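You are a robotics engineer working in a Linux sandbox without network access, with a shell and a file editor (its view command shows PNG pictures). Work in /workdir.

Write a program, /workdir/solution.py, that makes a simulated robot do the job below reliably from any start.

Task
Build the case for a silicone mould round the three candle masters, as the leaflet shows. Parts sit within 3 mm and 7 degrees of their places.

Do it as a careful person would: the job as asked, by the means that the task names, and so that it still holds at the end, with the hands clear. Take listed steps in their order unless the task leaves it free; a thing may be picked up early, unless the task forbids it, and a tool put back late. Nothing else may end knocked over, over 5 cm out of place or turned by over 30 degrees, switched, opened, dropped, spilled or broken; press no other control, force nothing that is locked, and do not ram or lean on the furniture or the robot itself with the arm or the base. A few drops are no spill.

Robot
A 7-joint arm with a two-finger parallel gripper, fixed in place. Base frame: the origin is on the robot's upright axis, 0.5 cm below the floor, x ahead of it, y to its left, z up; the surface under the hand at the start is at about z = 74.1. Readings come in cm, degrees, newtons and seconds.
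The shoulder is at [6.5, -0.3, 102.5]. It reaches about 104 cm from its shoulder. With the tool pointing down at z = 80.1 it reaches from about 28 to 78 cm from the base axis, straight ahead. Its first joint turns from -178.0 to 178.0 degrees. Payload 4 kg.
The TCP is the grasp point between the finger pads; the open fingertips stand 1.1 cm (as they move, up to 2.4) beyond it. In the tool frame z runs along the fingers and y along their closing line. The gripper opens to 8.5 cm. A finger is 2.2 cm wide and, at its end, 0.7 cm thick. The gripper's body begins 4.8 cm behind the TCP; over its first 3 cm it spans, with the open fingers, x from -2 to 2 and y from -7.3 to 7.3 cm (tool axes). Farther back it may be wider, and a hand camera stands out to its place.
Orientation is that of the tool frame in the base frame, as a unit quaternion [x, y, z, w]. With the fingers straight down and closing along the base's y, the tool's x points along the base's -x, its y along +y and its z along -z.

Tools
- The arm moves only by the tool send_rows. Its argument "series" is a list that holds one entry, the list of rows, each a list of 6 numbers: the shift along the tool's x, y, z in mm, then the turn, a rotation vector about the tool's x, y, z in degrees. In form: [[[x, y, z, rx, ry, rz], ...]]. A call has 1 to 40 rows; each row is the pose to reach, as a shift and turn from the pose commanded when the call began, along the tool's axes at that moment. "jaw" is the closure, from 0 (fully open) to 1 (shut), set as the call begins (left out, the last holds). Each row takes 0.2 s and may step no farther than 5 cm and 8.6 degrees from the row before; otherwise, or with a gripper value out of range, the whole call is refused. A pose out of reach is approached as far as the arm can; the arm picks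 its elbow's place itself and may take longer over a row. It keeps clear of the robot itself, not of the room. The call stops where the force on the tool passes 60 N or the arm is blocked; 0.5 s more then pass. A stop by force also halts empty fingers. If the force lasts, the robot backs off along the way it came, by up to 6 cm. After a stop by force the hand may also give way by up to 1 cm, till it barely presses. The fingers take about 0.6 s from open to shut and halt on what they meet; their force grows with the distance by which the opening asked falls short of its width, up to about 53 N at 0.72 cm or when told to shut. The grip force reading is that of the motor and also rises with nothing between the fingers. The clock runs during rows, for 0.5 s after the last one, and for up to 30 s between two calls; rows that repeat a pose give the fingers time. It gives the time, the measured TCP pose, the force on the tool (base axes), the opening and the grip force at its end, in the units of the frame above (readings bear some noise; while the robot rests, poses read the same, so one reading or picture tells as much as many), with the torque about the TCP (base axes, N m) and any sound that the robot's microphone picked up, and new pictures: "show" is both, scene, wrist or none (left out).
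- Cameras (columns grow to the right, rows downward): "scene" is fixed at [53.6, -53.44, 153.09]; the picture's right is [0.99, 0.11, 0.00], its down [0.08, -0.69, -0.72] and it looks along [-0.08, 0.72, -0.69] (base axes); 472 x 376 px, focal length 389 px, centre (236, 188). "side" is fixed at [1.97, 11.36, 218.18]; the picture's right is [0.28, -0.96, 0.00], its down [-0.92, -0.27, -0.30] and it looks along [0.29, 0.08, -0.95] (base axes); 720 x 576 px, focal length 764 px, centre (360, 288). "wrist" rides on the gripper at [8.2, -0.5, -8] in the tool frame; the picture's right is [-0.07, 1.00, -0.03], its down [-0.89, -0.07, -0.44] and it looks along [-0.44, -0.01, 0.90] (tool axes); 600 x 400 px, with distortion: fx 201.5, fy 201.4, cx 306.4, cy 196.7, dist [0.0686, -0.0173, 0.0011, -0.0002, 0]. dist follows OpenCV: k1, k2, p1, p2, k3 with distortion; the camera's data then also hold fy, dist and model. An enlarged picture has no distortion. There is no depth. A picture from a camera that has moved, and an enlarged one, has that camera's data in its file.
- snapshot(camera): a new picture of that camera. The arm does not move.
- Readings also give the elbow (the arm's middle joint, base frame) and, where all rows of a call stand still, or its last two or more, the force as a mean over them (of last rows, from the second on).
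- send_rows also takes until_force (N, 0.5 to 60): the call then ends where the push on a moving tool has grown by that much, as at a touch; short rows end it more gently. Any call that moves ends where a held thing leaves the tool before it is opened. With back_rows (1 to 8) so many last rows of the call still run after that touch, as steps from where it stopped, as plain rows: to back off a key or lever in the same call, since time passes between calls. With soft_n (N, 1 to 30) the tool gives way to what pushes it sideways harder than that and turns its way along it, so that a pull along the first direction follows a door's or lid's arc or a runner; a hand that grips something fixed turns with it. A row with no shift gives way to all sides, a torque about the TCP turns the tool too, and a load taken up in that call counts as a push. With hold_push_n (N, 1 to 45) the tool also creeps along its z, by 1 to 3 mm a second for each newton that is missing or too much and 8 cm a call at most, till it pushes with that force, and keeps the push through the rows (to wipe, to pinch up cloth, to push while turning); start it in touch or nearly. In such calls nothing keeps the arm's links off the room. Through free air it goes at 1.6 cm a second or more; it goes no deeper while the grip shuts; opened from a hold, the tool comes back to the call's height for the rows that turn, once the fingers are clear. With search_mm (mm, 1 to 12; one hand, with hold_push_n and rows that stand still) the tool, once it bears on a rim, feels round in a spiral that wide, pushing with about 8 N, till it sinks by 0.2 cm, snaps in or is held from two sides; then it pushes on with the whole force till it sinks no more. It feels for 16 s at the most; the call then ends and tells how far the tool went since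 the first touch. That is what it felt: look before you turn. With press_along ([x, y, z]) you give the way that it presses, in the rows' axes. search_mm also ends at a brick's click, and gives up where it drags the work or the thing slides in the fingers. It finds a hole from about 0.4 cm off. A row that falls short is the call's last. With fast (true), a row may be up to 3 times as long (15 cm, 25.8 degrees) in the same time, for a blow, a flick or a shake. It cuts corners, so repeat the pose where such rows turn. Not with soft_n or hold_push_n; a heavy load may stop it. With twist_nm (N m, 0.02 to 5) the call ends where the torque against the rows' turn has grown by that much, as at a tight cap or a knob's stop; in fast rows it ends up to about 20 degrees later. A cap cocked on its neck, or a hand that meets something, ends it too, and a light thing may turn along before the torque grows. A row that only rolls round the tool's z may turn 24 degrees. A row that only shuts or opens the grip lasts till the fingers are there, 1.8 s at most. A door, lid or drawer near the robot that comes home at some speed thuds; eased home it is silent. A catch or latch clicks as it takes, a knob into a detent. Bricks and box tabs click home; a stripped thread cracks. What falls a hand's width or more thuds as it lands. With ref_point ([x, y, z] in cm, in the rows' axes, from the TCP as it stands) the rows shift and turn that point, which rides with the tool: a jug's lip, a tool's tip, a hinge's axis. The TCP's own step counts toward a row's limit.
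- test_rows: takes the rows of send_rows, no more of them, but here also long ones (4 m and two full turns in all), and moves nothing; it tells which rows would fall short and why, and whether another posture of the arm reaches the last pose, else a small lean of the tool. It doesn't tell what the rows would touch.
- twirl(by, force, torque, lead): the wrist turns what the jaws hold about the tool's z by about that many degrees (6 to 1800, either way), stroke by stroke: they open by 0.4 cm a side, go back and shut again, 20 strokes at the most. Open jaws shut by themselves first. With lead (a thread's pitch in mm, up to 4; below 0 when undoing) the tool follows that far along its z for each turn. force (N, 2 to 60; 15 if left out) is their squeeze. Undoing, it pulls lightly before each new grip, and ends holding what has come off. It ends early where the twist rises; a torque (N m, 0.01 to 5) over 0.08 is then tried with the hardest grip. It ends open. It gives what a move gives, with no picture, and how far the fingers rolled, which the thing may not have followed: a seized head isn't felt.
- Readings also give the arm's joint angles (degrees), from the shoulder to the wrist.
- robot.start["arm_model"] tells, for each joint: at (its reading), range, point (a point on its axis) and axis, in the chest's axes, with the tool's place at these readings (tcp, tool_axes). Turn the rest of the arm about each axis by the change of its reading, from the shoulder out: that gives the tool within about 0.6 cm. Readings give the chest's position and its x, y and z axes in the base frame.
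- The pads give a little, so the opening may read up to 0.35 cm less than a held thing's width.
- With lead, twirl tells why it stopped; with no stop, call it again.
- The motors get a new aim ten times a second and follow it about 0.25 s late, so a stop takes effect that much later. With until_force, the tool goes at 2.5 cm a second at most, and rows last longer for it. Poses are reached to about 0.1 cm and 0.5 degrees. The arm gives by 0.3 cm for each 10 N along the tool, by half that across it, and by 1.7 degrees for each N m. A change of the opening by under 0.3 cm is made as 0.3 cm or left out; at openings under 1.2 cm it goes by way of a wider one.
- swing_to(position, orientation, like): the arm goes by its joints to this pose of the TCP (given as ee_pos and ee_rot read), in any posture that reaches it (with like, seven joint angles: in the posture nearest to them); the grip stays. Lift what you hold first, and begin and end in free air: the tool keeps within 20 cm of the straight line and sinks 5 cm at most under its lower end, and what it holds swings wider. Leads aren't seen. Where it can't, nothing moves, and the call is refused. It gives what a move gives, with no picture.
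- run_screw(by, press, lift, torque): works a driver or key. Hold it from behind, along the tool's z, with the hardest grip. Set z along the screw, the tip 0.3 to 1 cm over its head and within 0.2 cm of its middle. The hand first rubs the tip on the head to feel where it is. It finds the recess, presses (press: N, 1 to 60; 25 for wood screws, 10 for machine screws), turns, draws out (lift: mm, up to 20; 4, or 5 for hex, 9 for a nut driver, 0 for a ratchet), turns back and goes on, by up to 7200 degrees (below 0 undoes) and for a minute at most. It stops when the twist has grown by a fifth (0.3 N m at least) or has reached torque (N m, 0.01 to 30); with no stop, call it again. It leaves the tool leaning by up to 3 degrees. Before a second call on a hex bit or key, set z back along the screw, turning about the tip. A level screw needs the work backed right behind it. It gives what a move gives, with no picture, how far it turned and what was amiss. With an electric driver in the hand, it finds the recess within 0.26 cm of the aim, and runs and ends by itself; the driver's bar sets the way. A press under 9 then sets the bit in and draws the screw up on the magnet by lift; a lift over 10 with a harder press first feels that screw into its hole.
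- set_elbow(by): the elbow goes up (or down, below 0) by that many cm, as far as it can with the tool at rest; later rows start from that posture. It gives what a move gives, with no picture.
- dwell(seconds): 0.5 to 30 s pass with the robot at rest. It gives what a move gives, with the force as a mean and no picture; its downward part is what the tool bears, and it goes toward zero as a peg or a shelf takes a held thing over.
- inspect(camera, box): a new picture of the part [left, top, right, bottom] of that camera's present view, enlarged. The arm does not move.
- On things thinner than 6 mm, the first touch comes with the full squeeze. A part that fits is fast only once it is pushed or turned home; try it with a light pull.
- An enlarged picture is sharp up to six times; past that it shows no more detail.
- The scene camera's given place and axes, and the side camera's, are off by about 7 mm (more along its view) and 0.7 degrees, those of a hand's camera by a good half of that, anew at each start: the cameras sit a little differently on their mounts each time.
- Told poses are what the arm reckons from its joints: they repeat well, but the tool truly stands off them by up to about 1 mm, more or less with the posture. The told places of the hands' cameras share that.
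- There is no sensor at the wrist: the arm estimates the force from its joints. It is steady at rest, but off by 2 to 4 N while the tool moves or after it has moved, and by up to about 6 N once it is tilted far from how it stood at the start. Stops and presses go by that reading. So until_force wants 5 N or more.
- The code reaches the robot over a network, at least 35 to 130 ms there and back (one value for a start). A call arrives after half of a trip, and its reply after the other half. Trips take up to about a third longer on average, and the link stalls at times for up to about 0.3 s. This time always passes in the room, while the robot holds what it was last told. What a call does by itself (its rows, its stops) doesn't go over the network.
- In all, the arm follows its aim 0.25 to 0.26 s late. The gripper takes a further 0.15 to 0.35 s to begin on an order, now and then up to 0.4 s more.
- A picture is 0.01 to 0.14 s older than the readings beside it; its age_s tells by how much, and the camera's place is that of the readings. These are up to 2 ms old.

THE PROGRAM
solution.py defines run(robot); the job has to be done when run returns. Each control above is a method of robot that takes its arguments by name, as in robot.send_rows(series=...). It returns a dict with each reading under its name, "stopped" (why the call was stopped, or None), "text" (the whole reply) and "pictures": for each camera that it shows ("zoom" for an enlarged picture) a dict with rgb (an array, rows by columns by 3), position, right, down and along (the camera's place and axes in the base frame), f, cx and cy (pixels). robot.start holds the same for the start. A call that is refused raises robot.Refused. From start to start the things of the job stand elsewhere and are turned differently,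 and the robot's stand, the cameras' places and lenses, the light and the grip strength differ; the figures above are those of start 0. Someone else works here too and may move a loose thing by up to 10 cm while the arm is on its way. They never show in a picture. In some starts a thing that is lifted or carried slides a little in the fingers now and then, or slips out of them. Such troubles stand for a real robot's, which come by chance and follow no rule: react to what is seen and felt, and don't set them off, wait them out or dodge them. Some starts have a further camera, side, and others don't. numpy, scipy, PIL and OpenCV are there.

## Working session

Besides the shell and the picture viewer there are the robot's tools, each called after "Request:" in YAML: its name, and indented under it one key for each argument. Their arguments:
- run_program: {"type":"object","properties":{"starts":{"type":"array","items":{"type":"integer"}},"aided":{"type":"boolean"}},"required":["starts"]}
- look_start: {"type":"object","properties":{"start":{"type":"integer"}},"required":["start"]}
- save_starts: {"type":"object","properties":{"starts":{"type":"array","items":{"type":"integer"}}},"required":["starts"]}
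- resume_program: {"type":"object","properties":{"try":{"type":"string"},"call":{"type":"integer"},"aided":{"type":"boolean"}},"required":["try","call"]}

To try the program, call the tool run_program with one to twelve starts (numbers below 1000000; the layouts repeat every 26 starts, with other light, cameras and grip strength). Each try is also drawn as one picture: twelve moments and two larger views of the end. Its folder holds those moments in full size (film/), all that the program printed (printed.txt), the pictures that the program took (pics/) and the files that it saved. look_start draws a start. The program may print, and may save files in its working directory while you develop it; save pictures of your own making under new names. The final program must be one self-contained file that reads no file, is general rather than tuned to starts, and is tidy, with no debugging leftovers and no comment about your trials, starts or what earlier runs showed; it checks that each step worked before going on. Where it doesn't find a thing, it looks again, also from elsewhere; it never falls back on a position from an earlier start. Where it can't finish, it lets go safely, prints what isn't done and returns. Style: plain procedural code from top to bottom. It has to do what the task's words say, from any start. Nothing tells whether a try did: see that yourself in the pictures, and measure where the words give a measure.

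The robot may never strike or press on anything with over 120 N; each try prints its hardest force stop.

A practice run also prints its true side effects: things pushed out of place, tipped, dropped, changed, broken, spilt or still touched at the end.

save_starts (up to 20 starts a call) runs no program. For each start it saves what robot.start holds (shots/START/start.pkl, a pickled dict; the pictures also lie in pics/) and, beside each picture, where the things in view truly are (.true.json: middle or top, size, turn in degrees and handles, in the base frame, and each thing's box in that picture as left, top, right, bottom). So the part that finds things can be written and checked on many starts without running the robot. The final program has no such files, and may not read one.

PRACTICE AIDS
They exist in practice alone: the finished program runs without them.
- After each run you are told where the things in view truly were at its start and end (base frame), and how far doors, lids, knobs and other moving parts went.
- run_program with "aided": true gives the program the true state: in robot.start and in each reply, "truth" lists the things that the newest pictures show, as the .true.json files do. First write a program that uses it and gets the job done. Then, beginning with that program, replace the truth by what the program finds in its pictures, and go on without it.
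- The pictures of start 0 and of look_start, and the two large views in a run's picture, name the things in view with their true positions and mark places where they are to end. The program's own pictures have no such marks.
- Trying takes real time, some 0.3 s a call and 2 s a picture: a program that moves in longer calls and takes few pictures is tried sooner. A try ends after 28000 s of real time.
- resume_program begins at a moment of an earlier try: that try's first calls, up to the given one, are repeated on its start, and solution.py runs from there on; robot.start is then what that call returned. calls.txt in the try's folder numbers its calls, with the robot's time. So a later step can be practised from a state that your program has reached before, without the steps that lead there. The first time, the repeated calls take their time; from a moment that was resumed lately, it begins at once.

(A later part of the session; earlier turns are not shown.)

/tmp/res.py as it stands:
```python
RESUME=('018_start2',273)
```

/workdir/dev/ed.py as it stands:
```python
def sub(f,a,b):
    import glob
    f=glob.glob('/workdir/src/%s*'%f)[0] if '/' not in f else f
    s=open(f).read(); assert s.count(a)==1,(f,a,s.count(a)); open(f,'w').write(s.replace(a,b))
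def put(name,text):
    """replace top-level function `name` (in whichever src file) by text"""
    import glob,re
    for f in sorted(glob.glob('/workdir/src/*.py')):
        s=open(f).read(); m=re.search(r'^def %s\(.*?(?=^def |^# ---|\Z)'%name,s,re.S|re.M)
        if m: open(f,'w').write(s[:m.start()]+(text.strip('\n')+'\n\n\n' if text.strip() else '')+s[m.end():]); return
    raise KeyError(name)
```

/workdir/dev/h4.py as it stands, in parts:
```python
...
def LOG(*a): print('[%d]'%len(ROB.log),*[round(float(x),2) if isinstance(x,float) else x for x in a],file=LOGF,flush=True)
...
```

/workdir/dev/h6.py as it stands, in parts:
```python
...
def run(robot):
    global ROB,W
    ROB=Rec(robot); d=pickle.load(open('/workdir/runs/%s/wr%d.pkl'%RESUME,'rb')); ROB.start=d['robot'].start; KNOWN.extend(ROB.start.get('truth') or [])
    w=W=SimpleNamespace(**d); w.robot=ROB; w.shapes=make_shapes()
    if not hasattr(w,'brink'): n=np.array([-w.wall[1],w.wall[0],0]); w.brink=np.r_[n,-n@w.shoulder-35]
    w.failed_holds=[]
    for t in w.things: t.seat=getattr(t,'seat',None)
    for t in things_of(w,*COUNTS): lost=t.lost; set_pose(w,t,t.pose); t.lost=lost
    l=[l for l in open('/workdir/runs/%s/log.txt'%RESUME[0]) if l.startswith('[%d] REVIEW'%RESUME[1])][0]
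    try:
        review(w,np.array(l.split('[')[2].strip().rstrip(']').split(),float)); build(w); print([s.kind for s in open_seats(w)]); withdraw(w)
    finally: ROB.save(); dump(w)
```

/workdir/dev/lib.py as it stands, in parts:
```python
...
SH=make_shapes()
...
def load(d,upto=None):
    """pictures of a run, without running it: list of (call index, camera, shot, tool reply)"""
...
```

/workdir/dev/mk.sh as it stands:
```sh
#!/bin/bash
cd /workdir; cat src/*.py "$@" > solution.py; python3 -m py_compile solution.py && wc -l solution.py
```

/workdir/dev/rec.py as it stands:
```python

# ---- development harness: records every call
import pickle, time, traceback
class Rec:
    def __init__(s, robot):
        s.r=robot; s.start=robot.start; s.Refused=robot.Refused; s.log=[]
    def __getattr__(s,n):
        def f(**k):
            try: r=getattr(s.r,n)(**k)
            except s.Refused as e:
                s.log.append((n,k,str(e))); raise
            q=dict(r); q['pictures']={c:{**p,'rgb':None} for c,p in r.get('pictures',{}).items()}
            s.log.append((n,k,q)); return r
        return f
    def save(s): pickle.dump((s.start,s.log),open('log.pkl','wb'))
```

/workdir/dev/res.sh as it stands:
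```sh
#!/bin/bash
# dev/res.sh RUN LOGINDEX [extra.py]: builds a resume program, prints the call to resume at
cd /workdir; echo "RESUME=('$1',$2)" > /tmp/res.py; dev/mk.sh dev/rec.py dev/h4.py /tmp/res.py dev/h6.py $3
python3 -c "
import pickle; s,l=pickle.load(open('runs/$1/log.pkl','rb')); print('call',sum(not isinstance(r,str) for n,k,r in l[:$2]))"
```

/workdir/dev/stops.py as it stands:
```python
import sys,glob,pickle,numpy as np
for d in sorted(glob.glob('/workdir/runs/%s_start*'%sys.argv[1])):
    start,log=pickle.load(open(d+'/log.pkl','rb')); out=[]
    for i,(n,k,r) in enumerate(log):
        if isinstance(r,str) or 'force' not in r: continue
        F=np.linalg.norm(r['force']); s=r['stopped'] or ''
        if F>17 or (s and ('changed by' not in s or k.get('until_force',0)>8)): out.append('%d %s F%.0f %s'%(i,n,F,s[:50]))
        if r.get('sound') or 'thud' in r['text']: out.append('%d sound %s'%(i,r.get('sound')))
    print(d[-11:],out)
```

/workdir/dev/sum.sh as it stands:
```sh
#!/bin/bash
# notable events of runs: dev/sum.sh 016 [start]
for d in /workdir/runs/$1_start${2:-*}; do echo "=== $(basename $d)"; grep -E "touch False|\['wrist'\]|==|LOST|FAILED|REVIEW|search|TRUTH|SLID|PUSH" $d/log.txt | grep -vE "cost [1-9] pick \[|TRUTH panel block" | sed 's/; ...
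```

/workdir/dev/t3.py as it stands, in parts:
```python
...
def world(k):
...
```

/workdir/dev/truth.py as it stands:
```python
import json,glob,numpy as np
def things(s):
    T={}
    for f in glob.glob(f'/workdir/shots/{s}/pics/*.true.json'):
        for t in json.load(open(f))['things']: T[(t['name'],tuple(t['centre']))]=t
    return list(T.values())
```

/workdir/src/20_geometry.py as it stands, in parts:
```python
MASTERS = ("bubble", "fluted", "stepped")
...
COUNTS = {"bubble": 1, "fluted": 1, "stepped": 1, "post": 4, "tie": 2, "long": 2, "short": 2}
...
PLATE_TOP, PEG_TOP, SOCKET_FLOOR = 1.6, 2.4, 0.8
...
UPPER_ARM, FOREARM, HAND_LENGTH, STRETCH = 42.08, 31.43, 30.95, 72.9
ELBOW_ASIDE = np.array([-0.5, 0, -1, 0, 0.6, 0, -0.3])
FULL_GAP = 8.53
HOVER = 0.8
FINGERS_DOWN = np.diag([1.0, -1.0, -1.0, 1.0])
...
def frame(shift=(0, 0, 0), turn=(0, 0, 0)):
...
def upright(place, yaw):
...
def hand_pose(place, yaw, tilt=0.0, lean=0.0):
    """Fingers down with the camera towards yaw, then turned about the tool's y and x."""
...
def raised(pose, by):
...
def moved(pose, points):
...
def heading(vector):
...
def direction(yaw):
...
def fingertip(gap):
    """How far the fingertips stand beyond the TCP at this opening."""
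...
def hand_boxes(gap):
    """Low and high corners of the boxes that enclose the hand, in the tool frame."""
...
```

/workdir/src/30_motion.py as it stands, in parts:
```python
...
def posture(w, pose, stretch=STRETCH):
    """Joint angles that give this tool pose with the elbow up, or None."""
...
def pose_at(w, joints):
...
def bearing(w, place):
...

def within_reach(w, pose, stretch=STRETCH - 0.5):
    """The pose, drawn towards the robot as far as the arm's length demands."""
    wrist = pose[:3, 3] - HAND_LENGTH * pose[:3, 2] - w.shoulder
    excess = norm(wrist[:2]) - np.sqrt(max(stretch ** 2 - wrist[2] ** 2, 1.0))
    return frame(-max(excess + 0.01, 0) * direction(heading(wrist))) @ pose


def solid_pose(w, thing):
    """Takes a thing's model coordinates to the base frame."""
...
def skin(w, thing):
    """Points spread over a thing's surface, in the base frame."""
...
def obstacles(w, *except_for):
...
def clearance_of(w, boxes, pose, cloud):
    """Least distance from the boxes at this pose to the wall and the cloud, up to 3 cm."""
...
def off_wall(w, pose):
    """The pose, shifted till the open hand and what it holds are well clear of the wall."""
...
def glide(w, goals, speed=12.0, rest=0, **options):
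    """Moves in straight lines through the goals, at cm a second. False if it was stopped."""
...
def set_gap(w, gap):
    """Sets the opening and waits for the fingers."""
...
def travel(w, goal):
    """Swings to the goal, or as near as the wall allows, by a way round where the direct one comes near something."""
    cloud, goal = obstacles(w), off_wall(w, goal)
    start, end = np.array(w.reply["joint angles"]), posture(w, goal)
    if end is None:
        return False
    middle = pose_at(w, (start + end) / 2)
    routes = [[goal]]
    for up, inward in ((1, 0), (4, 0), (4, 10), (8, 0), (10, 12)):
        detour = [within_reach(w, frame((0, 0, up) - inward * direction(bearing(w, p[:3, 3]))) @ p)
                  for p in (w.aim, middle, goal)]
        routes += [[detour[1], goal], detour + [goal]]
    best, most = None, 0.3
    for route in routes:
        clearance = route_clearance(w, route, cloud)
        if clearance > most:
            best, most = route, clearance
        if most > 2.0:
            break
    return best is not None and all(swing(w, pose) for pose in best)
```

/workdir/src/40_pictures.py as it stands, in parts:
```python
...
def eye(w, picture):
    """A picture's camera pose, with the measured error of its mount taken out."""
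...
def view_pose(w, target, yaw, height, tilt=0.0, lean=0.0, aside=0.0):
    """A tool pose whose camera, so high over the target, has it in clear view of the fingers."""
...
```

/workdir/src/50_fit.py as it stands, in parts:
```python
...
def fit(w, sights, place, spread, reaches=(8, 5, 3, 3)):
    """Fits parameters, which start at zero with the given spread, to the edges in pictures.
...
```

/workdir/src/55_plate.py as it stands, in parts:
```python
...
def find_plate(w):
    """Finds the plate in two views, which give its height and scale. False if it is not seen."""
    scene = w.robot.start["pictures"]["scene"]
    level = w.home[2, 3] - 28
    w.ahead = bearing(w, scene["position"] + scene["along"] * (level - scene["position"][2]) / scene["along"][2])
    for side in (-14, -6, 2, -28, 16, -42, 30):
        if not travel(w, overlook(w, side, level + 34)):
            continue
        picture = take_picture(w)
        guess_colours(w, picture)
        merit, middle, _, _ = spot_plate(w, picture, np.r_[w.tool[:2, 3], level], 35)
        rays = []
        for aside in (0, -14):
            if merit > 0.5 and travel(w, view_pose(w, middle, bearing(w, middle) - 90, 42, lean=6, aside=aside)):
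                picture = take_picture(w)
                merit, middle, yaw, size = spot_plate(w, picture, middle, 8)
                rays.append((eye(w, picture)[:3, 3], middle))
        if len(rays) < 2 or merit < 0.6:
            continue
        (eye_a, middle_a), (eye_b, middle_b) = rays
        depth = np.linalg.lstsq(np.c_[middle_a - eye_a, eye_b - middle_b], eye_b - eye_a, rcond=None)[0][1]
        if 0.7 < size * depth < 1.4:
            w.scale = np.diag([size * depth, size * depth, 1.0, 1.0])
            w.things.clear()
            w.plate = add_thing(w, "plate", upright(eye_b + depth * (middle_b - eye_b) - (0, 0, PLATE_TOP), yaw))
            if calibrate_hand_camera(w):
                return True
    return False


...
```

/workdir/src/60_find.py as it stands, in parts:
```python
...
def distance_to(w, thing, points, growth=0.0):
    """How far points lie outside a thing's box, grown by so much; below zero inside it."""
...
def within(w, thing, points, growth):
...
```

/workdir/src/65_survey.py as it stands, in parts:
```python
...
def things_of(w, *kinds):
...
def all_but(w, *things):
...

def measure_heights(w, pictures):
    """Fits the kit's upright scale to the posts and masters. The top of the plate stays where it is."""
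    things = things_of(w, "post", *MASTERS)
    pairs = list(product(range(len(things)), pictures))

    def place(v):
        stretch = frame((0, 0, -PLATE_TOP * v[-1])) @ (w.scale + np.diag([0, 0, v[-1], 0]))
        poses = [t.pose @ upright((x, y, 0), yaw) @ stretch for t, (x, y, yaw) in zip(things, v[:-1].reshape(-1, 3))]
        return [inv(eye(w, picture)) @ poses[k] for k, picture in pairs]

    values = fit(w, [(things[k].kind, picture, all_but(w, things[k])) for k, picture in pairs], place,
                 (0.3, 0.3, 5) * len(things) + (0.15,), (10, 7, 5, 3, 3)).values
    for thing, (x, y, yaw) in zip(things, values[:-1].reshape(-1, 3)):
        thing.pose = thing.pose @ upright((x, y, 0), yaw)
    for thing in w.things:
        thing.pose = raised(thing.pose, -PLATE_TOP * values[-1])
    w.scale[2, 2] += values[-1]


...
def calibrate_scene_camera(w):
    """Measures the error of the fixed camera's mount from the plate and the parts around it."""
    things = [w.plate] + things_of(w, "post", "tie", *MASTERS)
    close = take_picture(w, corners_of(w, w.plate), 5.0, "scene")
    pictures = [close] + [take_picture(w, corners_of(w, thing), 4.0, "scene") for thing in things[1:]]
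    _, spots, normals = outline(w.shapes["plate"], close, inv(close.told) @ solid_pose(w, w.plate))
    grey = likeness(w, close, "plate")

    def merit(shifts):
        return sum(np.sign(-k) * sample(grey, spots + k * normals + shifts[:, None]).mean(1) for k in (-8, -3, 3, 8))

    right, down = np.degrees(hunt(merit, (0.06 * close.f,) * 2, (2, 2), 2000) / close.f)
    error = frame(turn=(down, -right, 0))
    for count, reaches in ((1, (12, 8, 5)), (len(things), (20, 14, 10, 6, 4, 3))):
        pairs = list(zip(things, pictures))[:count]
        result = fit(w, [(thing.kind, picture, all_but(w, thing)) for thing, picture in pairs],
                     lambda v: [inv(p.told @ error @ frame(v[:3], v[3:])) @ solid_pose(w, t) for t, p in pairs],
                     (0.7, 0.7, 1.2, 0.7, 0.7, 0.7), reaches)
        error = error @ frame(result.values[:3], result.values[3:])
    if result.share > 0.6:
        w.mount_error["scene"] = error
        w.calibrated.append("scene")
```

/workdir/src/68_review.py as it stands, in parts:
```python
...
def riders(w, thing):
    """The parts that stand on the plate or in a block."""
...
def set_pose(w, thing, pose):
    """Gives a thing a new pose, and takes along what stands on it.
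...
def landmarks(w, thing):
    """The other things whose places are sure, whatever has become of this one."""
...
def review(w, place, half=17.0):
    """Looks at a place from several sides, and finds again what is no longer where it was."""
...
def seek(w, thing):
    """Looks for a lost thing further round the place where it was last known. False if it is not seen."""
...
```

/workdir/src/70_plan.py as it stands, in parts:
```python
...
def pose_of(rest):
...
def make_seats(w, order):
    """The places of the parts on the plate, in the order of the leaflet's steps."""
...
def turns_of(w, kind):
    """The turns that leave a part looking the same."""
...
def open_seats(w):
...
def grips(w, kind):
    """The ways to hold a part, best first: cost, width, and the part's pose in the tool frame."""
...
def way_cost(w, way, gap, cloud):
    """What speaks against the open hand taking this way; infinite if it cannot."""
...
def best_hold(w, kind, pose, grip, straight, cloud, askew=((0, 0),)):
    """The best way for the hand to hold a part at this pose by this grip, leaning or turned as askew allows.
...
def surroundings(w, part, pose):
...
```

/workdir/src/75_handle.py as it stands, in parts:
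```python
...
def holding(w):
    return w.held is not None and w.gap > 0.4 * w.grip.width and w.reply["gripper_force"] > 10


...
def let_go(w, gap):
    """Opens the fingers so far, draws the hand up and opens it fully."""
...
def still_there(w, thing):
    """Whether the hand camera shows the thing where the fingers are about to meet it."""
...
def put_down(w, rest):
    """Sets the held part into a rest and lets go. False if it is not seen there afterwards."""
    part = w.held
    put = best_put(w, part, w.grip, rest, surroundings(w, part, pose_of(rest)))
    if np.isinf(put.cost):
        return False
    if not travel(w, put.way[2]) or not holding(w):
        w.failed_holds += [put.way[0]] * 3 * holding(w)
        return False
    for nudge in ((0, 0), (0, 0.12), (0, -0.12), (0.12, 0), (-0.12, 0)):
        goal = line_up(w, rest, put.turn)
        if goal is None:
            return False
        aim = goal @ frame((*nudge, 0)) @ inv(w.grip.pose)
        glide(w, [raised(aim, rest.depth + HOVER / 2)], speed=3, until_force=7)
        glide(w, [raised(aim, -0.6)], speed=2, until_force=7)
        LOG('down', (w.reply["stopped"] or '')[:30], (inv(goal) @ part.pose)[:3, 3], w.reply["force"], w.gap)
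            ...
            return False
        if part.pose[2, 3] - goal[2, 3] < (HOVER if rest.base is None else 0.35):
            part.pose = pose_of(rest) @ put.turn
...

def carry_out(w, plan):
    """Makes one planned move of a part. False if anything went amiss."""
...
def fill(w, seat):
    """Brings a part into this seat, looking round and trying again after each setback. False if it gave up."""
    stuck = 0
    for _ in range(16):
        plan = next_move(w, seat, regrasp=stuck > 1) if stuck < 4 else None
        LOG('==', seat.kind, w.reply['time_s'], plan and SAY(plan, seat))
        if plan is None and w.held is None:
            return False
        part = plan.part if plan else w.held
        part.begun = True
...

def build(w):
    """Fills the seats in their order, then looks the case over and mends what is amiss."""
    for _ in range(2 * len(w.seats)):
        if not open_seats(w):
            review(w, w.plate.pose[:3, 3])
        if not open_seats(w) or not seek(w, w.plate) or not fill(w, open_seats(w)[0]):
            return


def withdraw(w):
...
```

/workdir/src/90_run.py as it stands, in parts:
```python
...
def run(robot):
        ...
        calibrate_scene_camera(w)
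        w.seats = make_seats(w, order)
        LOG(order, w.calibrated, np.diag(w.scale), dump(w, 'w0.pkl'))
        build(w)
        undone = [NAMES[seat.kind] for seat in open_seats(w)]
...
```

View /workdir/pics/m1.png

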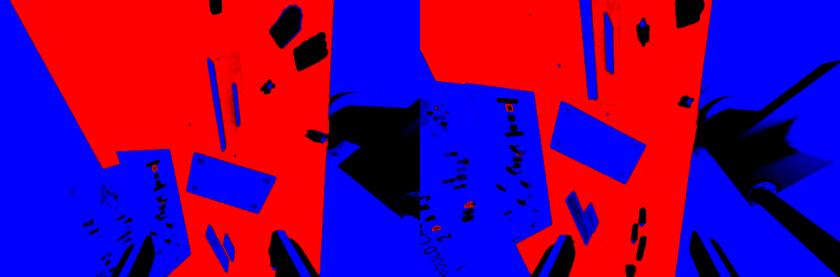

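```bash
cd /workdir && cat > /tmp/a.py <<'EOF'
import sys; sys.path.insert(0,'/workdir/dev')
from t3 import *
w=SimpleNamespace(**pickle.load(open('runs/025_start212/w.pkl','rb'))); w.shapes=SH
seat=open_seats(w)[0]; p=things_of(w,'long')[0]; P=pose_of(seat); print(P[:3,3],norm((P[:3,3]-w.shoulder)[:2]),w.shoulder,np.diag(w.scale))
cl=surroundings(w,p,P); print('leaflet dist',norm(skin(w,w.leaflet)-P[:3,3],axis=1).min())
for g in grips(w,'long')[:1]:
  for turn in turns_of(w,'long')[:2]:
    for up in (0,seat.depth+HOVER):
        T=raised(P@turn@inv(g.pose),up); wr=T[:3,3]-HAND_LENGTH*T[:3,2]-w.shoulder
        print(up,T[:3,3],norm(wr),posture(w,T),clearance_of(w,hand_boxes(2),T,cl))
EOF
python3 /tmp/a.py; grep -E "touch|down|^\[[0-9]+\] \['" runs/025_start215/log.txt | head -16 | sed 's/stopped in row.*force on//' | cut -c1-130; python3 dev/calls.py 025_start215 17 26 | cut -c1-110;  for d in runs/025*; do grep -h touch $d/log.txt | tr '\n' ' '; grep -h down $d/log.txt | head -13 | sed -E 's/^[^]]*\][^[]*\[[^]]* +(-?[0-9.]+) *\] \[.*/\1/' | tr '\n' ' '; echo; done
```

```text
[51.17 56.67 76.74] 72.48155773690075 [  6.    -0.01 102.48] [1.15 1.15 0.97 1.  ]
leaflet dist 8.61912032540983
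0 [51.17 56.67 83.39] 73.44484260483728 None 1.0019177705771023
8.305052960001008 [51.17 56.67 91.69] 75.23331042654256 None 3.0
0 [51.17 56.67 83.39] 73.44484260483728 None 1.0019177705771023
8.305052960001008 [51.17 56.67 91.69] 75.23331042654256 None 3.0
[24] touch True -0.04
[54] ['bubble', 'fluted', 'stepped'] ['wrist', 'scene'] [0.88 0.88 0.96 1.  ] 
[74] down  [ 0.01 -0.01  0.15] [0.2, -0.1, -2.5] 3.69
[100] down  [-0.    0.02  0.31] [0.0, -0.8, 0.7] 3.69
[123] down  [0.03 0.05 0.26] [0.2, -0.7, 0.4] 3.69
[150] down  [ 0.04 -0.01  0.14] [-0.1, -0.1, -0.3] 1.77
[176] down  [0.03 0.04 0.25] [0.3, 0.0, 0.2] 1.77
[220] down  [ 0.04 -0.01  0.16] [1.3, -1.8, 0.7] 1.77
[242] down  [-0.    0.03  0.15] [-0.7, -1.4, 0.8] 1.77
[264] down stopped in row 21: the force o [-0.01  0.06  0.25] [1.0, 0.2, -0.4] 0.36
[291] down stopped in row 21: the force o [-0.04 -0.04  0.24] [-0.1, -0.7, -0.4] 0.36
[314] down stopped in row 21: the force o [-0.04  0.07  0.14] [0.6, -1.7, 0.5] 0.36
[336] down stopped in row 21: the force o [0.01 0.06 0.24] [0.1, -0.4, 0.6] 0.36
[359] down  [0.04 0.07 0.44] [-0.9, 1.0, 0.3] 1.77
[366] down  [-0.    0.11  0.49] [0.9, 0.2, 0.4] 1.77
[373] down  [ 0.   -0.08  0.43] [0.2, 0.0, -0.4] 1.77
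18 swing   [52.08, 41.25, 97.02] F [0.4, -0.2, -1.0] g 8.51 0.1  
20 swing   [49.38, 39.82, 88.35] F [0.7, 0.9, 0.4] g 8.51 0.1  
21 send_ 7 {'jaw': 1.0, 'until_force': 12} [49.39, 39.81, 77.99] F [0.7, -1.3, -0.2] g 0.0 59.2  
    [23] still plate [ 0.01 -0.01  0.02 -0.05  0.    0.04] [231] [232]
23 send_ 21 {'until_force': 6} [49.41, 39.84, 76.34] F [0.6, 0.6, 0.4] g 0.0 59.8  stopped in row 19: the forc
    [24] touch True -0.04
24 send_ 6  [49.35, 39.76, 90.41] F [1.2, 0.9, -0.4] g 0.0 59.4  
25 send_ 6 {'jaw': 0.0} [49.32, 39.75, 90.4] F [0.7, 0.7, 0.6] g 8.51 0.1  
[24] touch True -0.22 0.06 0.11 0.08 0.06 0.11 0.09 0.07 0.01 0.05 0.03 0.08 0. -0. 
[24] touch True 0.05 0.12 0.14 0.15 0.14 0.2 0.2 0.16 0.07 0.09 0.08 0.11 0.14 0.09 
[24] touch True -0.09 0.06 0.16 0.05 0.01 0.08 0.12 0.13 -0.01 0.05 0.08 -0.03 0.1 0.05 
[23] touch False 1.65 [49] touch True -0.15 0.1 0.09 0.08 0.07 -0.01 0.17 -0.08 
[24] touch True 0.02 0.02 0.07 0.06 0.04 0.01 0.05 0.05 -0.06 -0.18 -0.07 0.18 -0.06 -0.02 
[24] touch True -0.04 0.15 0.31 0.26 0.14 0.25 0.16 0.15 0.25 0.24 0.14 0.24 0.44 0.49 
[24] touch True -0.04 0.09 0.16 0.12 
[24] touch True -0.13 0.04 0.1 0.03 0.02 0.04 -0. 0.14 -0.02 0.01 -0.03 0.07 -0.03 -0.03 
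[24] touch True -0.06 0.08 0.05 0.14 0.12 0.12 0.11 0.1 0.03 -0.02 0.05 -0.02 0.07 0.03 
[24] touch True 0.01 0. 0.1 0.08 0.06 0.06 0.11 0.03 -0.03 0.06 0.11 0.02 -0.03 0.04 
[24] touch True -0.17 0.08 0.15 0.08 0.11 0.1 0.1 0.09 0.07 0.09 0.08 0.1 0.12 0.1 
```

```bash
cd /workdir && cat > dev/t12.py <<'EOF'
from lib import *
for d in sorted(sum([glob.glob('runs/%s_start*'%r) for r in sys.argv[1:]],[])):
    try: w=SimpleNamespace(**pickle.load(open(d+'/w0.pkl','rb')))
    except Exception: continue
    T=w.robot.start['truth']; pl=[t for t in T if 'plate' in t['name']][0]; po=[t for t in T if 'post' in t['name']][0]
    h=np.mean([t['size'][2]/8.5 for t in T if 'post' in t['name']])
    print(d[5:],'s %.3f %.3f  h %.3f %.3f  d %.3f  platetop err %.2f table err %.2f posttop err %.2f'%(w.scale[0,0],pl['size'][0]/25,w.scale[2,2],h,w.scale[2,2]-h,w.plate.pose[2,3]+1.6*w.scale[2,2]-pl['foot_top_z'][0]-1.6*h,w.plate.pose[2,3]-pl['foot_top_z'][0],w.plate.pose[2,3]+8.5*w.scale[2,2]-po['foot_top_z'][1]))
EOF
python3 dev/t12.py 016 017 024 025; python3 - <<'EOF'
import pickle
s,l=pickle.load(open('/workdir/runs/025_start215/log.pkl','rb'))
for i in (23,99,100): print(l[i][2]['text'][:700],'\n')
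EOF
```

```text
016_start29 s 0.925 0.924  h 0.942 0.941  d 0.001  platetop err 0.01 table err 0.01 posttop err 0.01
016_start31 s 0.996 0.992  h 0.885 0.871  d 0.014  platetop err 0.01 table err -0.01 posttop err 0.11
016_start32 s 1.136 1.132  h 0.945 0.941  d 0.003  platetop err -0.05 table err -0.05 posttop err -0.03
016_start33 s 0.873 0.876  h 0.989 0.988  d 0.000  platetop err -0.08 table err -0.09 posttop err -0.08
016_start34 s 0.871 0.868  h 0.952 0.953  d -0.001  platetop err -0.01 table err -0.01 posttop err -0.02
016_start35 s 1.029 1.024  h 0.949 0.941  d 0.008  platetop err 0.01 table err -0.00 posttop err 0.06
016_start38 s 0.882 0.884  h 0.988 0.988  d -0.000  platetop err -0.03 table err -0.03 posttop err -0.04
016_start46 s 1.025 1.024  h 0.814 0.824  d -0.010  platetop err -0.04 table err -0.03 posttop err -0.11
017_start29 s 0.924 0.924  h 0.942 0.941  d 0.001  platetop err 0.02 table err 0.02 posttop err 0.03
017_start31 s 0.996 0.992  h 0.873 0.871  d 0.002  platetop err 0.01 table err 0.01 posttop err 0.03
017_start34 s 0.870 0.868  h 0.947 0.953  d -0.006  platetop err 0.00 table err 0.01 posttop err -0.04
017_start9 s 1.030 1.024  h 0.940 0.941  d -0.001  platetop err -0.06 table err -0.06 posttop err -0.07
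024_start1 s 0.919 0.916  h 1.022 1.035  d -0.013  platetop err -0.07 table err -0.05 posttop err -0.06
024_start10 s 1.050 1.048  h 0.973 0.988  d -0.016  platetop err -0.02 table err 0.00 posttop err -0.13
024_start5 s 0.995 0.992  h 0.866 0.871  d -0.005  platetop err -0.04 table err -0.03 posttop err -0.07
024_start8 s 0.869 0.868  h 0.954 0.953  d 0.001  platetop err 0.00 table err 0.00 posttop err 0.01
025_start208 s 1.052 1.048  h 1.041 1.047  d -0.006  platetop err -0.11 table err -0.10 posttop err -0.05
025_start210 s 0.949 0.948  h 0.992 1.012  d -0.020  platetop err -0.05 table err -0.02 posttop err -0.09
025_start211 s 0.926 0.924  h 0.936 0.941  d -0.005  platetop err -0.01 table err -0.00 posttop err -0.04
025_start212 s 1.147 1.140  h 0.975 0.965  d 0.010  platetop err -0.01 table err -0.02 posttop err 0.06
025_start214 s 1.138 1.132  h 0.952 0.941  d 0.011  platetop err -0.02 table err -0.04 posttop err 0.05
025_start215 s 0.876 0.876  h 0.956 0.988  d -0.032  platetop err -0.06 table err -0.01 posttop err -0.29
025_start219 s 1.095 1.092  h 1.037 1.035  d 0.002  platetop err -0.02 table err -0.02 posttop err -0.01
025_start220 s 0.883 0.884  h 0.995 0.988  d 0.007  platetop err -0.06 table err -0.08 posttop err -0.02
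025_start221 s 0.892 0.892  h 1.081 1.094  d -0.013  platetop err -0.06 table err -0.04 posttop err -0.16
025_start223 s 0.956 0.952  h 1.001 1.000  d 0.001  platetop err -0.07 table err -0.07 posttop err -0.07
025_start224 s 0.954 0.952  h 0.928 0.929  d -0.001  platetop err 0.04 table err 0.04 posttop err -0.07
time_s: 56.5
ee_pos: [49.41, 39.84, 76.34]
ee_rot: [0.4, 0.916, 0.0, 0.0]
force: [0.6, 0.6, 0.4]
torque: [0.09, 0.07, 0.05]
finger_gap: 0.0
gripper_force: 59.8
joint angles: [41.5, 54.7, -1.8, 73.8, 1.9, 51.5, 89.1]
elbow: [32.11, 22.31, 126.8]
joints allow a turn about the tool's z of: [300.0, -120.0]
chest position: [-0.02, -0.02, 102.46]
chest axes: [[1.0, 0.0, 0.0], [0.0, 1.0, 0.0], [0.0, 0.0, 1.0]]
stopped in row 19: the force on the tool changed by as much as was asked; the commanded pose now lies on the row's line, as far along as the tool got 

time_s: 175.9
ee_pos: [50.83, 42.12, 76.61]
ee_rot: [0.874, 0.486, -0.016, 0.007]
force: [0.0, -0.8, 0.7]
torque: [0.04, 0.26, 0.03]
finger_gap: 3.69
gripper_force: 79.9
joint angles: [43.2, 58.7, -0.2, 63.4, 0.6, 59.8, 14.7]
elbow: [32.62, 24.21, 124.3]
joints allow a turn about the tool's z of: [220.0, -190.0]
chest position: [-0.02, -0.02, 102.46]
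chest axes: [[1.0, 0.0, 0.0], [0.0, 1.0, 0.0], [0.0, 0.0, 1.0]]
stopped in row 5: the force on the tool changed by as much as was asked; the commanded pose now lies on the row's line, as far along as the tool got 

time_s: 177.4
ee_pos: [50.83, 42.1, 76.61]
ee_rot: [0.873, 0.487, -0.014, 0.005]
force: [0.9, -0.2, 1.7]
torque: [-0.02, 0.48, -0.02]
finger_gap: 3.69
gripper_force: 79.9
joint angles: [43.0, 58.6, -0.4, 63.9, 0.6, 59.3, 14.8]
elbow: [32.59, 24.1, 124.39]
joints allow a turn about the tool's z of: [220.0, -190.0]
chest position: [-0.02, -0.02, 102.46]
chest axes: [[1.0, 0.0, 0.0], [0.0, 1.0, 0.0], [0.0, 0.0, 1.0]]
stopped in row 3: the force on the tool changed by as much as was asked; the commanded pose now lies on the row's line, as far along as the tool got 
```

```bash
cd /workdir; cat > /tmp/e.py <<'EOF'
import sys; sys.path.insert(0,'/workdir/dev')
from ed import *
sub('75','''    return w.held is not None and w.gap > 0.4 * w.grip.width and w.reply["gripper_force"] > 10''',
'''    return bool(w.held is not None and w.gap > 0.4 * w.grip.width and w.reply["gripper_force"] > 10)''')
sub('75','''        w.failed_holds += [put.way[0]] * 3 * holding(w)
''','''        w.failed_holds += [put.way[0]] * (3 if holding(w) else 0)
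''')
sub('30','''    """Swings to the goal, or as near as the wall allows, by a way round where the direct one comes near something."""
    cloud, goal = obstacles(w), off_wall(w, goal)
    start, end = np.array(w.reply["joint angles"]), posture(w, goal)
    if end is None:
        return False
    middle = pose_at(w, (start + end) / 2)
    routes = [[goal]]
    for up, inward in ((1, 0), (4, 0), (4, 10), (8, 0), (10, 12)):
        detour = [within_reach(w, frame((0, 0, up) - inward * direction(bearing(w, p[:3, 3]))) @ p)
                  for p in (w.aim, middle, goal)]
''','''    """Swings as near to the goal as wall and wrist allow, by a way round where the direct one comes near something."""
    goals = [drawn_in(w, off_wall(w, goal), by) for by in (0, 2, 4, 7)]
    goals = [pose for pose in goals if posture(w, pose) is not None]
    if not goals:
        return False
    cloud, goal = obstacles(w), goals[0]
    middle = pose_at(w, (w.reply["joint angles"] + posture(w, goal)) / 2)
    routes = [[goal]]
    for up, inward in ((1, 0), (4, 0), (4, 10), (8, 0), (10, 12)):
        detour = [within_reach(w, raised(drawn_in(w, pose, inward), up)) for pose in (w.aim, middle, goal)]
''')
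sub('30','''def within_reach(w, pose''','''def drawn_in(w, pose, by):
    """The pose, shifted towards the robot."""
    return frame(-by * direction(bearing(w, pose[:3, 3]))) @ pose


def within_reach(w, pose''')
sub('55','''        for aside in (0, -14):
            if merit > 0.5 and travel(w, view_pose(w, middle, bearing(w, middle) - 90, 42, lean=6, aside=aside)):
''','''        for _ in range(2):
            view = drawn_in(w, w.aim, 14) if rays else view_pose(w, middle, bearing(w, middle) - 90, 42, 0, 6, 6)
            if merit > 0.5 and travel(w, view):
''')
put('measure_heights','''
def stretched(w, by):
    """The kit's scale with this change upright, about the level of the plate's top."""
    return frame((0, 0, -PLATE_TOP * by)) @ (w.scale + np.diag([0, 0, by, 0]))


def stretch_kit(w, by):
    for thing in w.things:
        thing.pose = raised(thing.pose, -PLATE_TOP * by)
    w.scale[2, 2] += by


def measure_heights(w, things, pairs):
    """Fits the kit's upright scale, and the places of these things. A pair is a thing's index and a picture."""
    def place(v):
        poses = [thing.pose @ upright((x, y, 0), yaw) @ stretched(w, v[-1])
                 for thing, (x, y, yaw) in zip(things, v[:-1].reshape(-1, 3))]
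        return [inv(eye(w, picture)) @ poses[k] for k, picture in pairs]

    values = fit(w, [(things[k].kind, picture, all_but(w, things[k])) for k, picture in pairs], place,
                 (0.3, 0.3, 5) * len(things) + (0.15,), (10, 7, 5, 3, 3)).values
    for thing, (x, y, yaw) in zip(things, values[:-1].reshape(-1, 3)):
        thing.pose = thing.pose @ upright((x, y, 0), yaw)
    stretch_kit(w, values[-1])
''')
sub('65','''def measure_heights(w, things, pairs):
    """Fits the kit's upright scale, and the places of these things. A pair is a thing's index and a picture."""
''','''def measure_heights(w, pictures):
    """Fits the kit's upright scale to the posts and masters."""
    things = things_of(w, "post", *MASTERS)
    pairs = list(product(range(len(things)), pictures))

''')
sub('65','''    """Measures the error of the fixed camera's mount from the plate and the parts around it."""''',
'''    """Measures the error of the fixed camera's mount, and the kit's upright scale again, from plate and parts."""''')
sub('65','''                     lambda v: [inv(p.told @ error @ frame(v[:3], v[3:])) @ solid_pose(w, t) for t, p in pairs],
                     (0.7, 0.7, 1.2, 0.7, 0.7, 0.7), reaches)
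        error = error @ frame(result.values[:3], result.values[3:])
    if result.share > 0.6:
''','''                     lambda v: [inv(picture.told @ error @ frame(v[:3], v[3:6])) @ thing.pose @ stretched(w, v[6])
                                for thing, picture in pairs], (0.7, 0.7, 1.2, 0.7, 0.7, 0.7, 0.02), reaches)
        error = error @ frame(result.values[:3], result.values[3:6])
    if result.share > 0.6:
        stretch_kit(w, result.values[6])
''')
sub('75','''    for nudge in ((0, 0), (0, 0.12), (0, -0.12), (0.12, 0), (-0.12, 0)):''','''    for attempt, nudge in enumerate(((0, 0), (0, 0.12), (0, -0.12), (0.12, 0), (-0.12, 0))):''')
sub('75','''(HOVER if rest.base is None else 0.35):''','''(HOVER if rest.base is None else 0.35 + 0.05 * attempt):''')
EOF
python3 /tmp/e.py; cat > dev/t13.py <<'EOF'
from lib import *
import lib
from multiprocessing import Pool
def one(d):
    try: w0=pickle.load(open(d+'/w0.pkl','rb'))
    except Exception: return ''
    w,pic,out,log=load(d); vars(w).update(w0); w.mount_error['scene']=np.eye(4); w.calibrated=['wrist']
    js=[j for j in range(len(out)) if out[j][1]=='scene'][:10]; P=[pic(j) for j in js]
    lib.take_picture=lambda *a,**k:P.pop(0)
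    T=w.robot.start['truth']; h=np.mean([t['size'][2]/8.5 for t in T if 'post' in t['name']]); h0=w.scale[2,2]
    calibrate_scene_camera(w)
    return '%s %.3f -> %.3f %d'%(d[5:],h0-h,w.scale[2,2]-h,len(w.calibrated))
if __name__=='__main__':
    print(' | '.join(map(one,sorted(sum([glob.glob('runs/%s_start*'%r) for r in sys.argv[1:]],[])))))
EOF
nproc; timeout 550 python3 dev/t13.py 017 024 025
```

```text
2
017_start29 0.001 -> 0.006 2 | 017_start31 0.002 -> 0.003 2 | 017_start34 -0.006 -> -0.002 2 | 017_start9 -0.001 -> -0.003 2 | 024_start1 -0.013 -> 0.003 2 | 024_start10 -0.016 -> -0.007 2 | 024_start5 -0.005 -> -0.004 2 | 024_start8 0.001 -> 0.000 2 | 025_start208 -0.006 -> -0.017 2 | 025_start210 -0.020 -> 0.001 2 | 025_start211 -0.005 -> -0.000 2 | 025_start212 0.010 -> -0.001 2 | 025_start214 0.011 -> 0.008 2 | 025_start215 -0.032 -> 0.009 2 | 025_start219 0.002 -> -0.004 2 | 025_start220 0.007 -> 0.001 2 | 025_start221 -0.013 -> -0.016 2 | 025_start223 0.001 -> 0.008 2 | 025_start224 -0.001 -> 0.002 2 | 
```

```bash
cd /workdir && grep -c "def plan_pull" src/70_plan.py; cat >> src/70_plan.py <<'EOF'
def seats_in_reach(w, shift=(0, 0, 0)):
    """Whether the hand could well set a part into each open seat, were the plate shifted so."""
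    cloud = obstacles(w, w.plate, *things_of(w, *COUNTS))
    return all(any(best_hold(w, seat.kind, frame(shift) @ pose_of(seat), grip, seat.depth + HOVER, cloud).cost < 8
                   for grip in w.easy_grips[seat.kind]) for seat in open_seats(w))


def plan_pull(w):
    """The hand's way for drawing the plate by its middle to the nearest free place with all seats in reach, or None."""
    own, middle = skin(w, w.plate)[::3], moved(solid_pose(w, w.plate), (0, 0, PLATE_TOP))
    others = landmarks(w, w.plate)
    cloud = obstacles(w, w.plate, *[part for part in riders(w, w.plate) if within(w, part, middle, 0.5)])

    def room(shift):
        points = own + shift
        return np.array([distance_to(w, thing, points).min() for thing in others]
                        + [(points @ w.brink[:3]).min() + w.brink[3]])

    needed = np.minimum(room(0) - 0.1, 0.7)
    for distance, aside in product((3, 4.5, 6, 8, 10, 12), sorted(range(-180, 180, 10), key=abs)):
        shift = -distance * direction(bearing(w, middle) + aside)
        if (all((room(share * shift) > needed).all() for share in (0.25, 0.5, 0.75, 1))
                and seats_in_reach(w, shift * (1 - 1 / distance)) and seats_in_reach(w, shift)):
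            ways = []
            for yaw in (0, 180):
                down = hand_pose(middle + (0, 0, fingertip(0) + 0.2), heading(w.plate.pose[:3, 0]) + yaw)
                ways.append([within_reach(w, raised(down, 12)), raised(down, 4), down, frame(shift) @ down])
            way = min(ways, key=lambda way: way_cost(w, way, PULL_GAP, cloud))
            if np.isfinite(way_cost(w, way, PULL_GAP, cloud)):
                return way
    return None


EOF
cat > /tmp/e.py <<'EOF'
import sys; sys.path.insert(0,'/workdir/dev')
from ed import *
sub('20','FULL_GAP = 8.53\n','FULL_GAP, PULL_GAP = 8.53, 6.0\n')
sub('75','''def carry_out(w, plan):''','''def pull_plate(w):
    """Takes the plate by its middle peg, or by the master on it, and draws it to where its seats are in reach."""
    way = plan_pull(w)
    if way is None or not travel(w, way[0]):
        return
    set_gap(w, PULL_GAP)
    if glide(w, way[:3], until_force=12) and still_there(w, w.plate):
        set_gap(w, 0)
        if w.gap > 0.5:
            glide(w, way[3:], until_force=25)
            LOG('PULL', w.gap, (way[3] - way[2])[:3, 3], w.reply["stopped"], w.reply["force"])
            set_pose(w, w.plate, frame((*(w.tool - way[2])[:2, 3], 0)) @ w.plate.pose)
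    let_go(w, PULL_GAP)
    review(w, w.plate.pose[:3, 3])


def carry_out(w, plan):''')
put('build','''
def build(w):
    """Fills the seats in their order, then looks the case over and mends what is amiss."""
    for _ in range(2 * len(w.seats)):
        if not open_seats(w):
            review(w, w.plate.pose[:3, 3])
        if not open_seats(w) or not fill(w, open_seats(w)[0]):
            return
''')
sub('75','''    for _ in range(16):
        plan = next_move''','''    for _ in range(16):
        if not seek(w, w.plate):
            return False
        if w.held is None and not seats_in_reach(w):
            pull_plate(w)
        plan = next_move''')
sub('90','''        w.seats = make_seats(w, order)
''','''        w.seats = make_seats(w, order)
        w.easy_grips = {kind: [grip for grip in grips(w, kind) if grip.cost < 6] for kind in COUNTS}
''')
EOF
python3 /tmp/e.py; sed -i 's/SLID|PUSH"/SLID|PUSH|PULL"/' dev/sum.sh; cat > /tmp/a.py <<'EOF'
import sys; sys.path.insert(0,'/workdir/dev')
from t3 import *
def eg(w): w.easy_grips = {kind: [grip for grip in grips(w, kind) if grip.cost < 6] for kind in COUNTS}
for d in sorted(glob.glob('runs/01[67]_start*/w0.pkl')+glob.glob('runs/02[45]_start*/w0.pkl')):
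    w=SimpleNamespace(**pickle.load(open(d,'rb'))); w.shapes=SH; eg(w); t0=time.time()
    for t in w.things: t.seat=None
    w.failed_holds=[]
    if not hasattr(w,'wall'): w.wall=np.array([0,0,0,100.])
    ok=seats_in_reach(w); print(d[5:-7],ok,'%.1f'%(time.time()-t0),end=' | ')
    if not ok: way=plan_pull(w); print(way and (way[3]-way[2])[:3,3],'%.1f'%(time.time()-t0))
print()
for k in range(26):
    w=world(k); eg(w)
    for t in w.things: t.seat=None
    print(k,seats_in_reach(w),'r%.0f'%norm((w.plate.pose[:3,3]-w.shoulder)[:2]),end=' | ')
EOF
python3 /tmp/a.py
```

```text
0
016_start29 True 0.1 | 016_start31 True 0.1 | 016_start32 True 0.1 | 016_start33 True 0.1 | 016_start34 True 0.1 | 016_start35 True 0.1 | 016_start38 True 0.1 | 016_start46 True 0.1 | 017_start29 True 0.1 | 017_start31 True 0.1 | 017_start34 True 0.1 | 017_start9 True 0.1 | 024_start1 True 0.1 | 024_start10 True 0.1 | 024_start5 True 0.1 | 024_start8 True 0.1 | 025_start208 True 0.1 | 025_start210 True 0.1 | 025_start211 True 0.1 | 025_start212 False 0.1 | [-1.86 -2.35  0.  ] 0.2
025_start214 True 0.1 | 025_start215 True 0.1 | 025_start219 True 0.1 | 025_start220 True 0.1 | 025_start221 True 0.1 | 025_start223 True 0.1 | 025_start224 True 0.1 | 
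0 True r61 | 1 True r62 | 2 True r64 | 3 True r58 | 4 True r60 | 5 True r63 | 6 True r49 | 7 True r61 | 8 True r51 | 9 True r57 | 10 True r58 | 11 True r42 | 12 True r65 | 13 True r55 | 14 True r63 | 15 True r60 | 16 True r54 | 17 True r58 | 18 True r58 | 19 True r47 | 20 True r56 | 21 True r51 | 22 True r46 | 23 True r44 | 24 True r56 | 25 True r57 | 
```

```bash
cd /workdir && python3 - <<'EOF'
s=open('dev/h6.py').read()
s=s.replace("REVIEW'%RESUME[1])][0]","REVIEW'%RESUME[1])]\n    w.easy_grips = {kind: [grip for grip in grips(w, kind) if grip.cost < 6] for kind in COUNTS}")
s=s.replace("review(w,np.array(l.split('[')[2].strip().rstrip(']').split(),float)); build(w)","if l: review(w,np.array(l[0].split('[')[2].strip().rstrip(']').split(),float))\n        build(w)")
open('dev/h6.py','w').write(s)
EOF
N=$(grep "'wrist', 'scene'" runs/025_start212/log.txt | sed -E 's/^\[([0-9]+)\].*/\1/'); cp runs/025_start212/w0.pkl runs/025_start212/wr$N.pkl; dev/res.sh 025_start212 $N; sed -i 's/product((3, 4.5, 6, 8, 10, 12)/product((8, 10, 12)/' solution.py
```

```text
1933 solution.py
call 79
```

Request:
resume_program:
  try: "025_start212"
  call: 79
  aided: true

```text
start 212: the program ran to its end; ended at 702 s after 329 calls; force stops 0; side effects: none; picture: runs/026_start212/film.png
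truly, at the start (base frame, cm): mould case plate middle [45.6, 44.8, 76.4], turned 140.0 degrees; corner post middle [48.0, 24.7, 79.3], turned -44.0 degrees; corner post middle [59.1, 20.2, 79.3], turned -27.0 degrees; corner post middle [66.2, 17.2, 79.3], turned -65.0 degrees; corner post middle [79.9, 11.8, 79.3], turned -21.0 degrees; bubble candle master middle [41.2, 75.9, 77.7], turned 138.0 degrees; fluted candle master middle [22.2, 45.7, 77.7], turned -6.0 degrees; stepped candle master middle [8.9, 53.0, 77.7], turned -122.0 degrees; long wall panel middle [22.1, 69.2, 78.9], turned 134.0 degrees; short wall panel middle [18.5, 65.7, 78.9], turned 134.0 degrees; tie bar middle [1.4, 60.5, 76.0], turned -21.0 degrees; long wall panel middle [72.4, 30.7, 78.9], turned 123.0 degrees; short wall panel middle [68.2, 28.0, 78.9], turned 123.0 degrees; tie bar middle [48.2, 19.3, 76.0], turned 49.0 degrees; panel block middle [20.3, 67.4, 76.2], turned -46.0 degrees
truly, at the end (base frame, cm): mould case plate middle [42.8, 46.5, 76.4], turned 139.0 degrees; corner post middle [55.0, 43.1, 80.1], turned -41.0 degrees; corner post middle [37.8, 58.2, 80.1], turned 49.0 degrees; corner post middle [47.8, 35.0, 80.1], turned -41.0 degrees; corner post middle [30.7, 50.1, 80.1], turned 49.0 degrees; bubble candle master middle [37.7, 51.1, 79.2], turned 139.0 degrees; fluted candle master middle [42.8, 46.6, 79.3], turned 48.0 degrees; stepped candle master middle [47.9, 42.0, 79.2], turned 138.0 degrees; long wall panel middle [46.4, 50.6, 79.9], turned 138.0 degrees; short wall panel middle [34.3, 54.2, 79.9], turned 49.0 degrees; tie bar middle [51.4, 39.0, 84.0], turned -41.0 degrees; long wall panel middle [39.3, 42.5, 79.9], turned 139.0 degrees; short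 wall panel middle [51.4, 39.1, 79.9], turned -131.0 degrees; tie bar middle [34.3, 54.1, 84.0], turned 139.0 degrees; panel block middle [20.3, 67.4, 76.2], turned -46.0 degrees
[]
```

```bash
cd /workdir; dev/sum.sh 026 '*' 30; python3 dev/stops.py 026; python3 dev/calls.py 026_start212 0 12 | cut -c1-130
```

```text
=== 026_start212
[6] PULL 1.12 [-4.96 -6.28 0. ] None [4.9, 5.7, 0.3]
[9] REVIEW [42.82 46.53 75.18]
[19] TRUTH mould case plate [42.8, 46.5, 76.4] 139.0 0 z0 0.0
[166] hold SLID [0.02 0.01 0.25] [-0.15 2.08 0.03] [104 68] [144 71]
[258] hold SLID [ 0.23 -0.02 0.42] [-0.22 0.38 0.11] [155 146] [173 171]
[284] hold SLID [0.23 0.04 0.23] [-0.7 -0.01 0.14] [103 110] [134 121]
[318] REVIEW [42.81 46.55 75.18]
26_start212 []
0 swing   [47.55, 52.62, 91.38] F [0.8, -0.5, 0.2] g 8.52 0.1  
1 send_ 6 {'jaw': 0.3} [47.56, 52.62, 91.38] F [0.8, -0.6, 0.1] g 6.0 0.0  
2 send_ 7 {'until_force': 12} [47.57, 52.6, 79.34] F [0.3, -0.1, 1.8] g 6.0 0.1  
    [4] still plate [ 0.   -0.07  0.08 -0.45 -0.05  0.09] [98] [98]
4 send_ 6 {'jaw': 1.0} [47.56, 52.59, 79.33] F [0.4, 0.0, 2.5] g 1.12 59.4  
5 send_ 4 {'until_force': 25} [42.82, 46.53, 79.22] F [4.9, 5.7, 0.3] g 1.12 60.0  
    [6] PULL 1.12 [-4.96 -6.28  0.  ] None [4.9, 5.7, 0.3]
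6 send_ 6 {'jaw': 0.3} [42.79, 46.52, 79.22] F [1.1, 0.8, 0.2] g 5.96 0.1  
7 send_ 7  [42.6, 46.27, 89.18] F [-0.7, -0.4, -1.0] g 5.96 0.0  
8 send_ 6 {'jaw': 0.0} [42.59, 46.31, 89.19] F [-0.5, -0.4, 0.0] g 8.52 0.0  
    [9] REVIEW [42.82 46.53 75.18]
9 swing   [49.96, 41.07, 102.72] F [-1.8, 0.3, -0.1] g 8.52 0.1  
11 swing   [46.63, 62.85, 98.23] F [0.8, 0.1, -0.1] g 8.52 0.0  
```

```bash
cd /workdir; dev/mk.sh dev/rec.py dev/h4.py
```

```text
1916 solution.py
```

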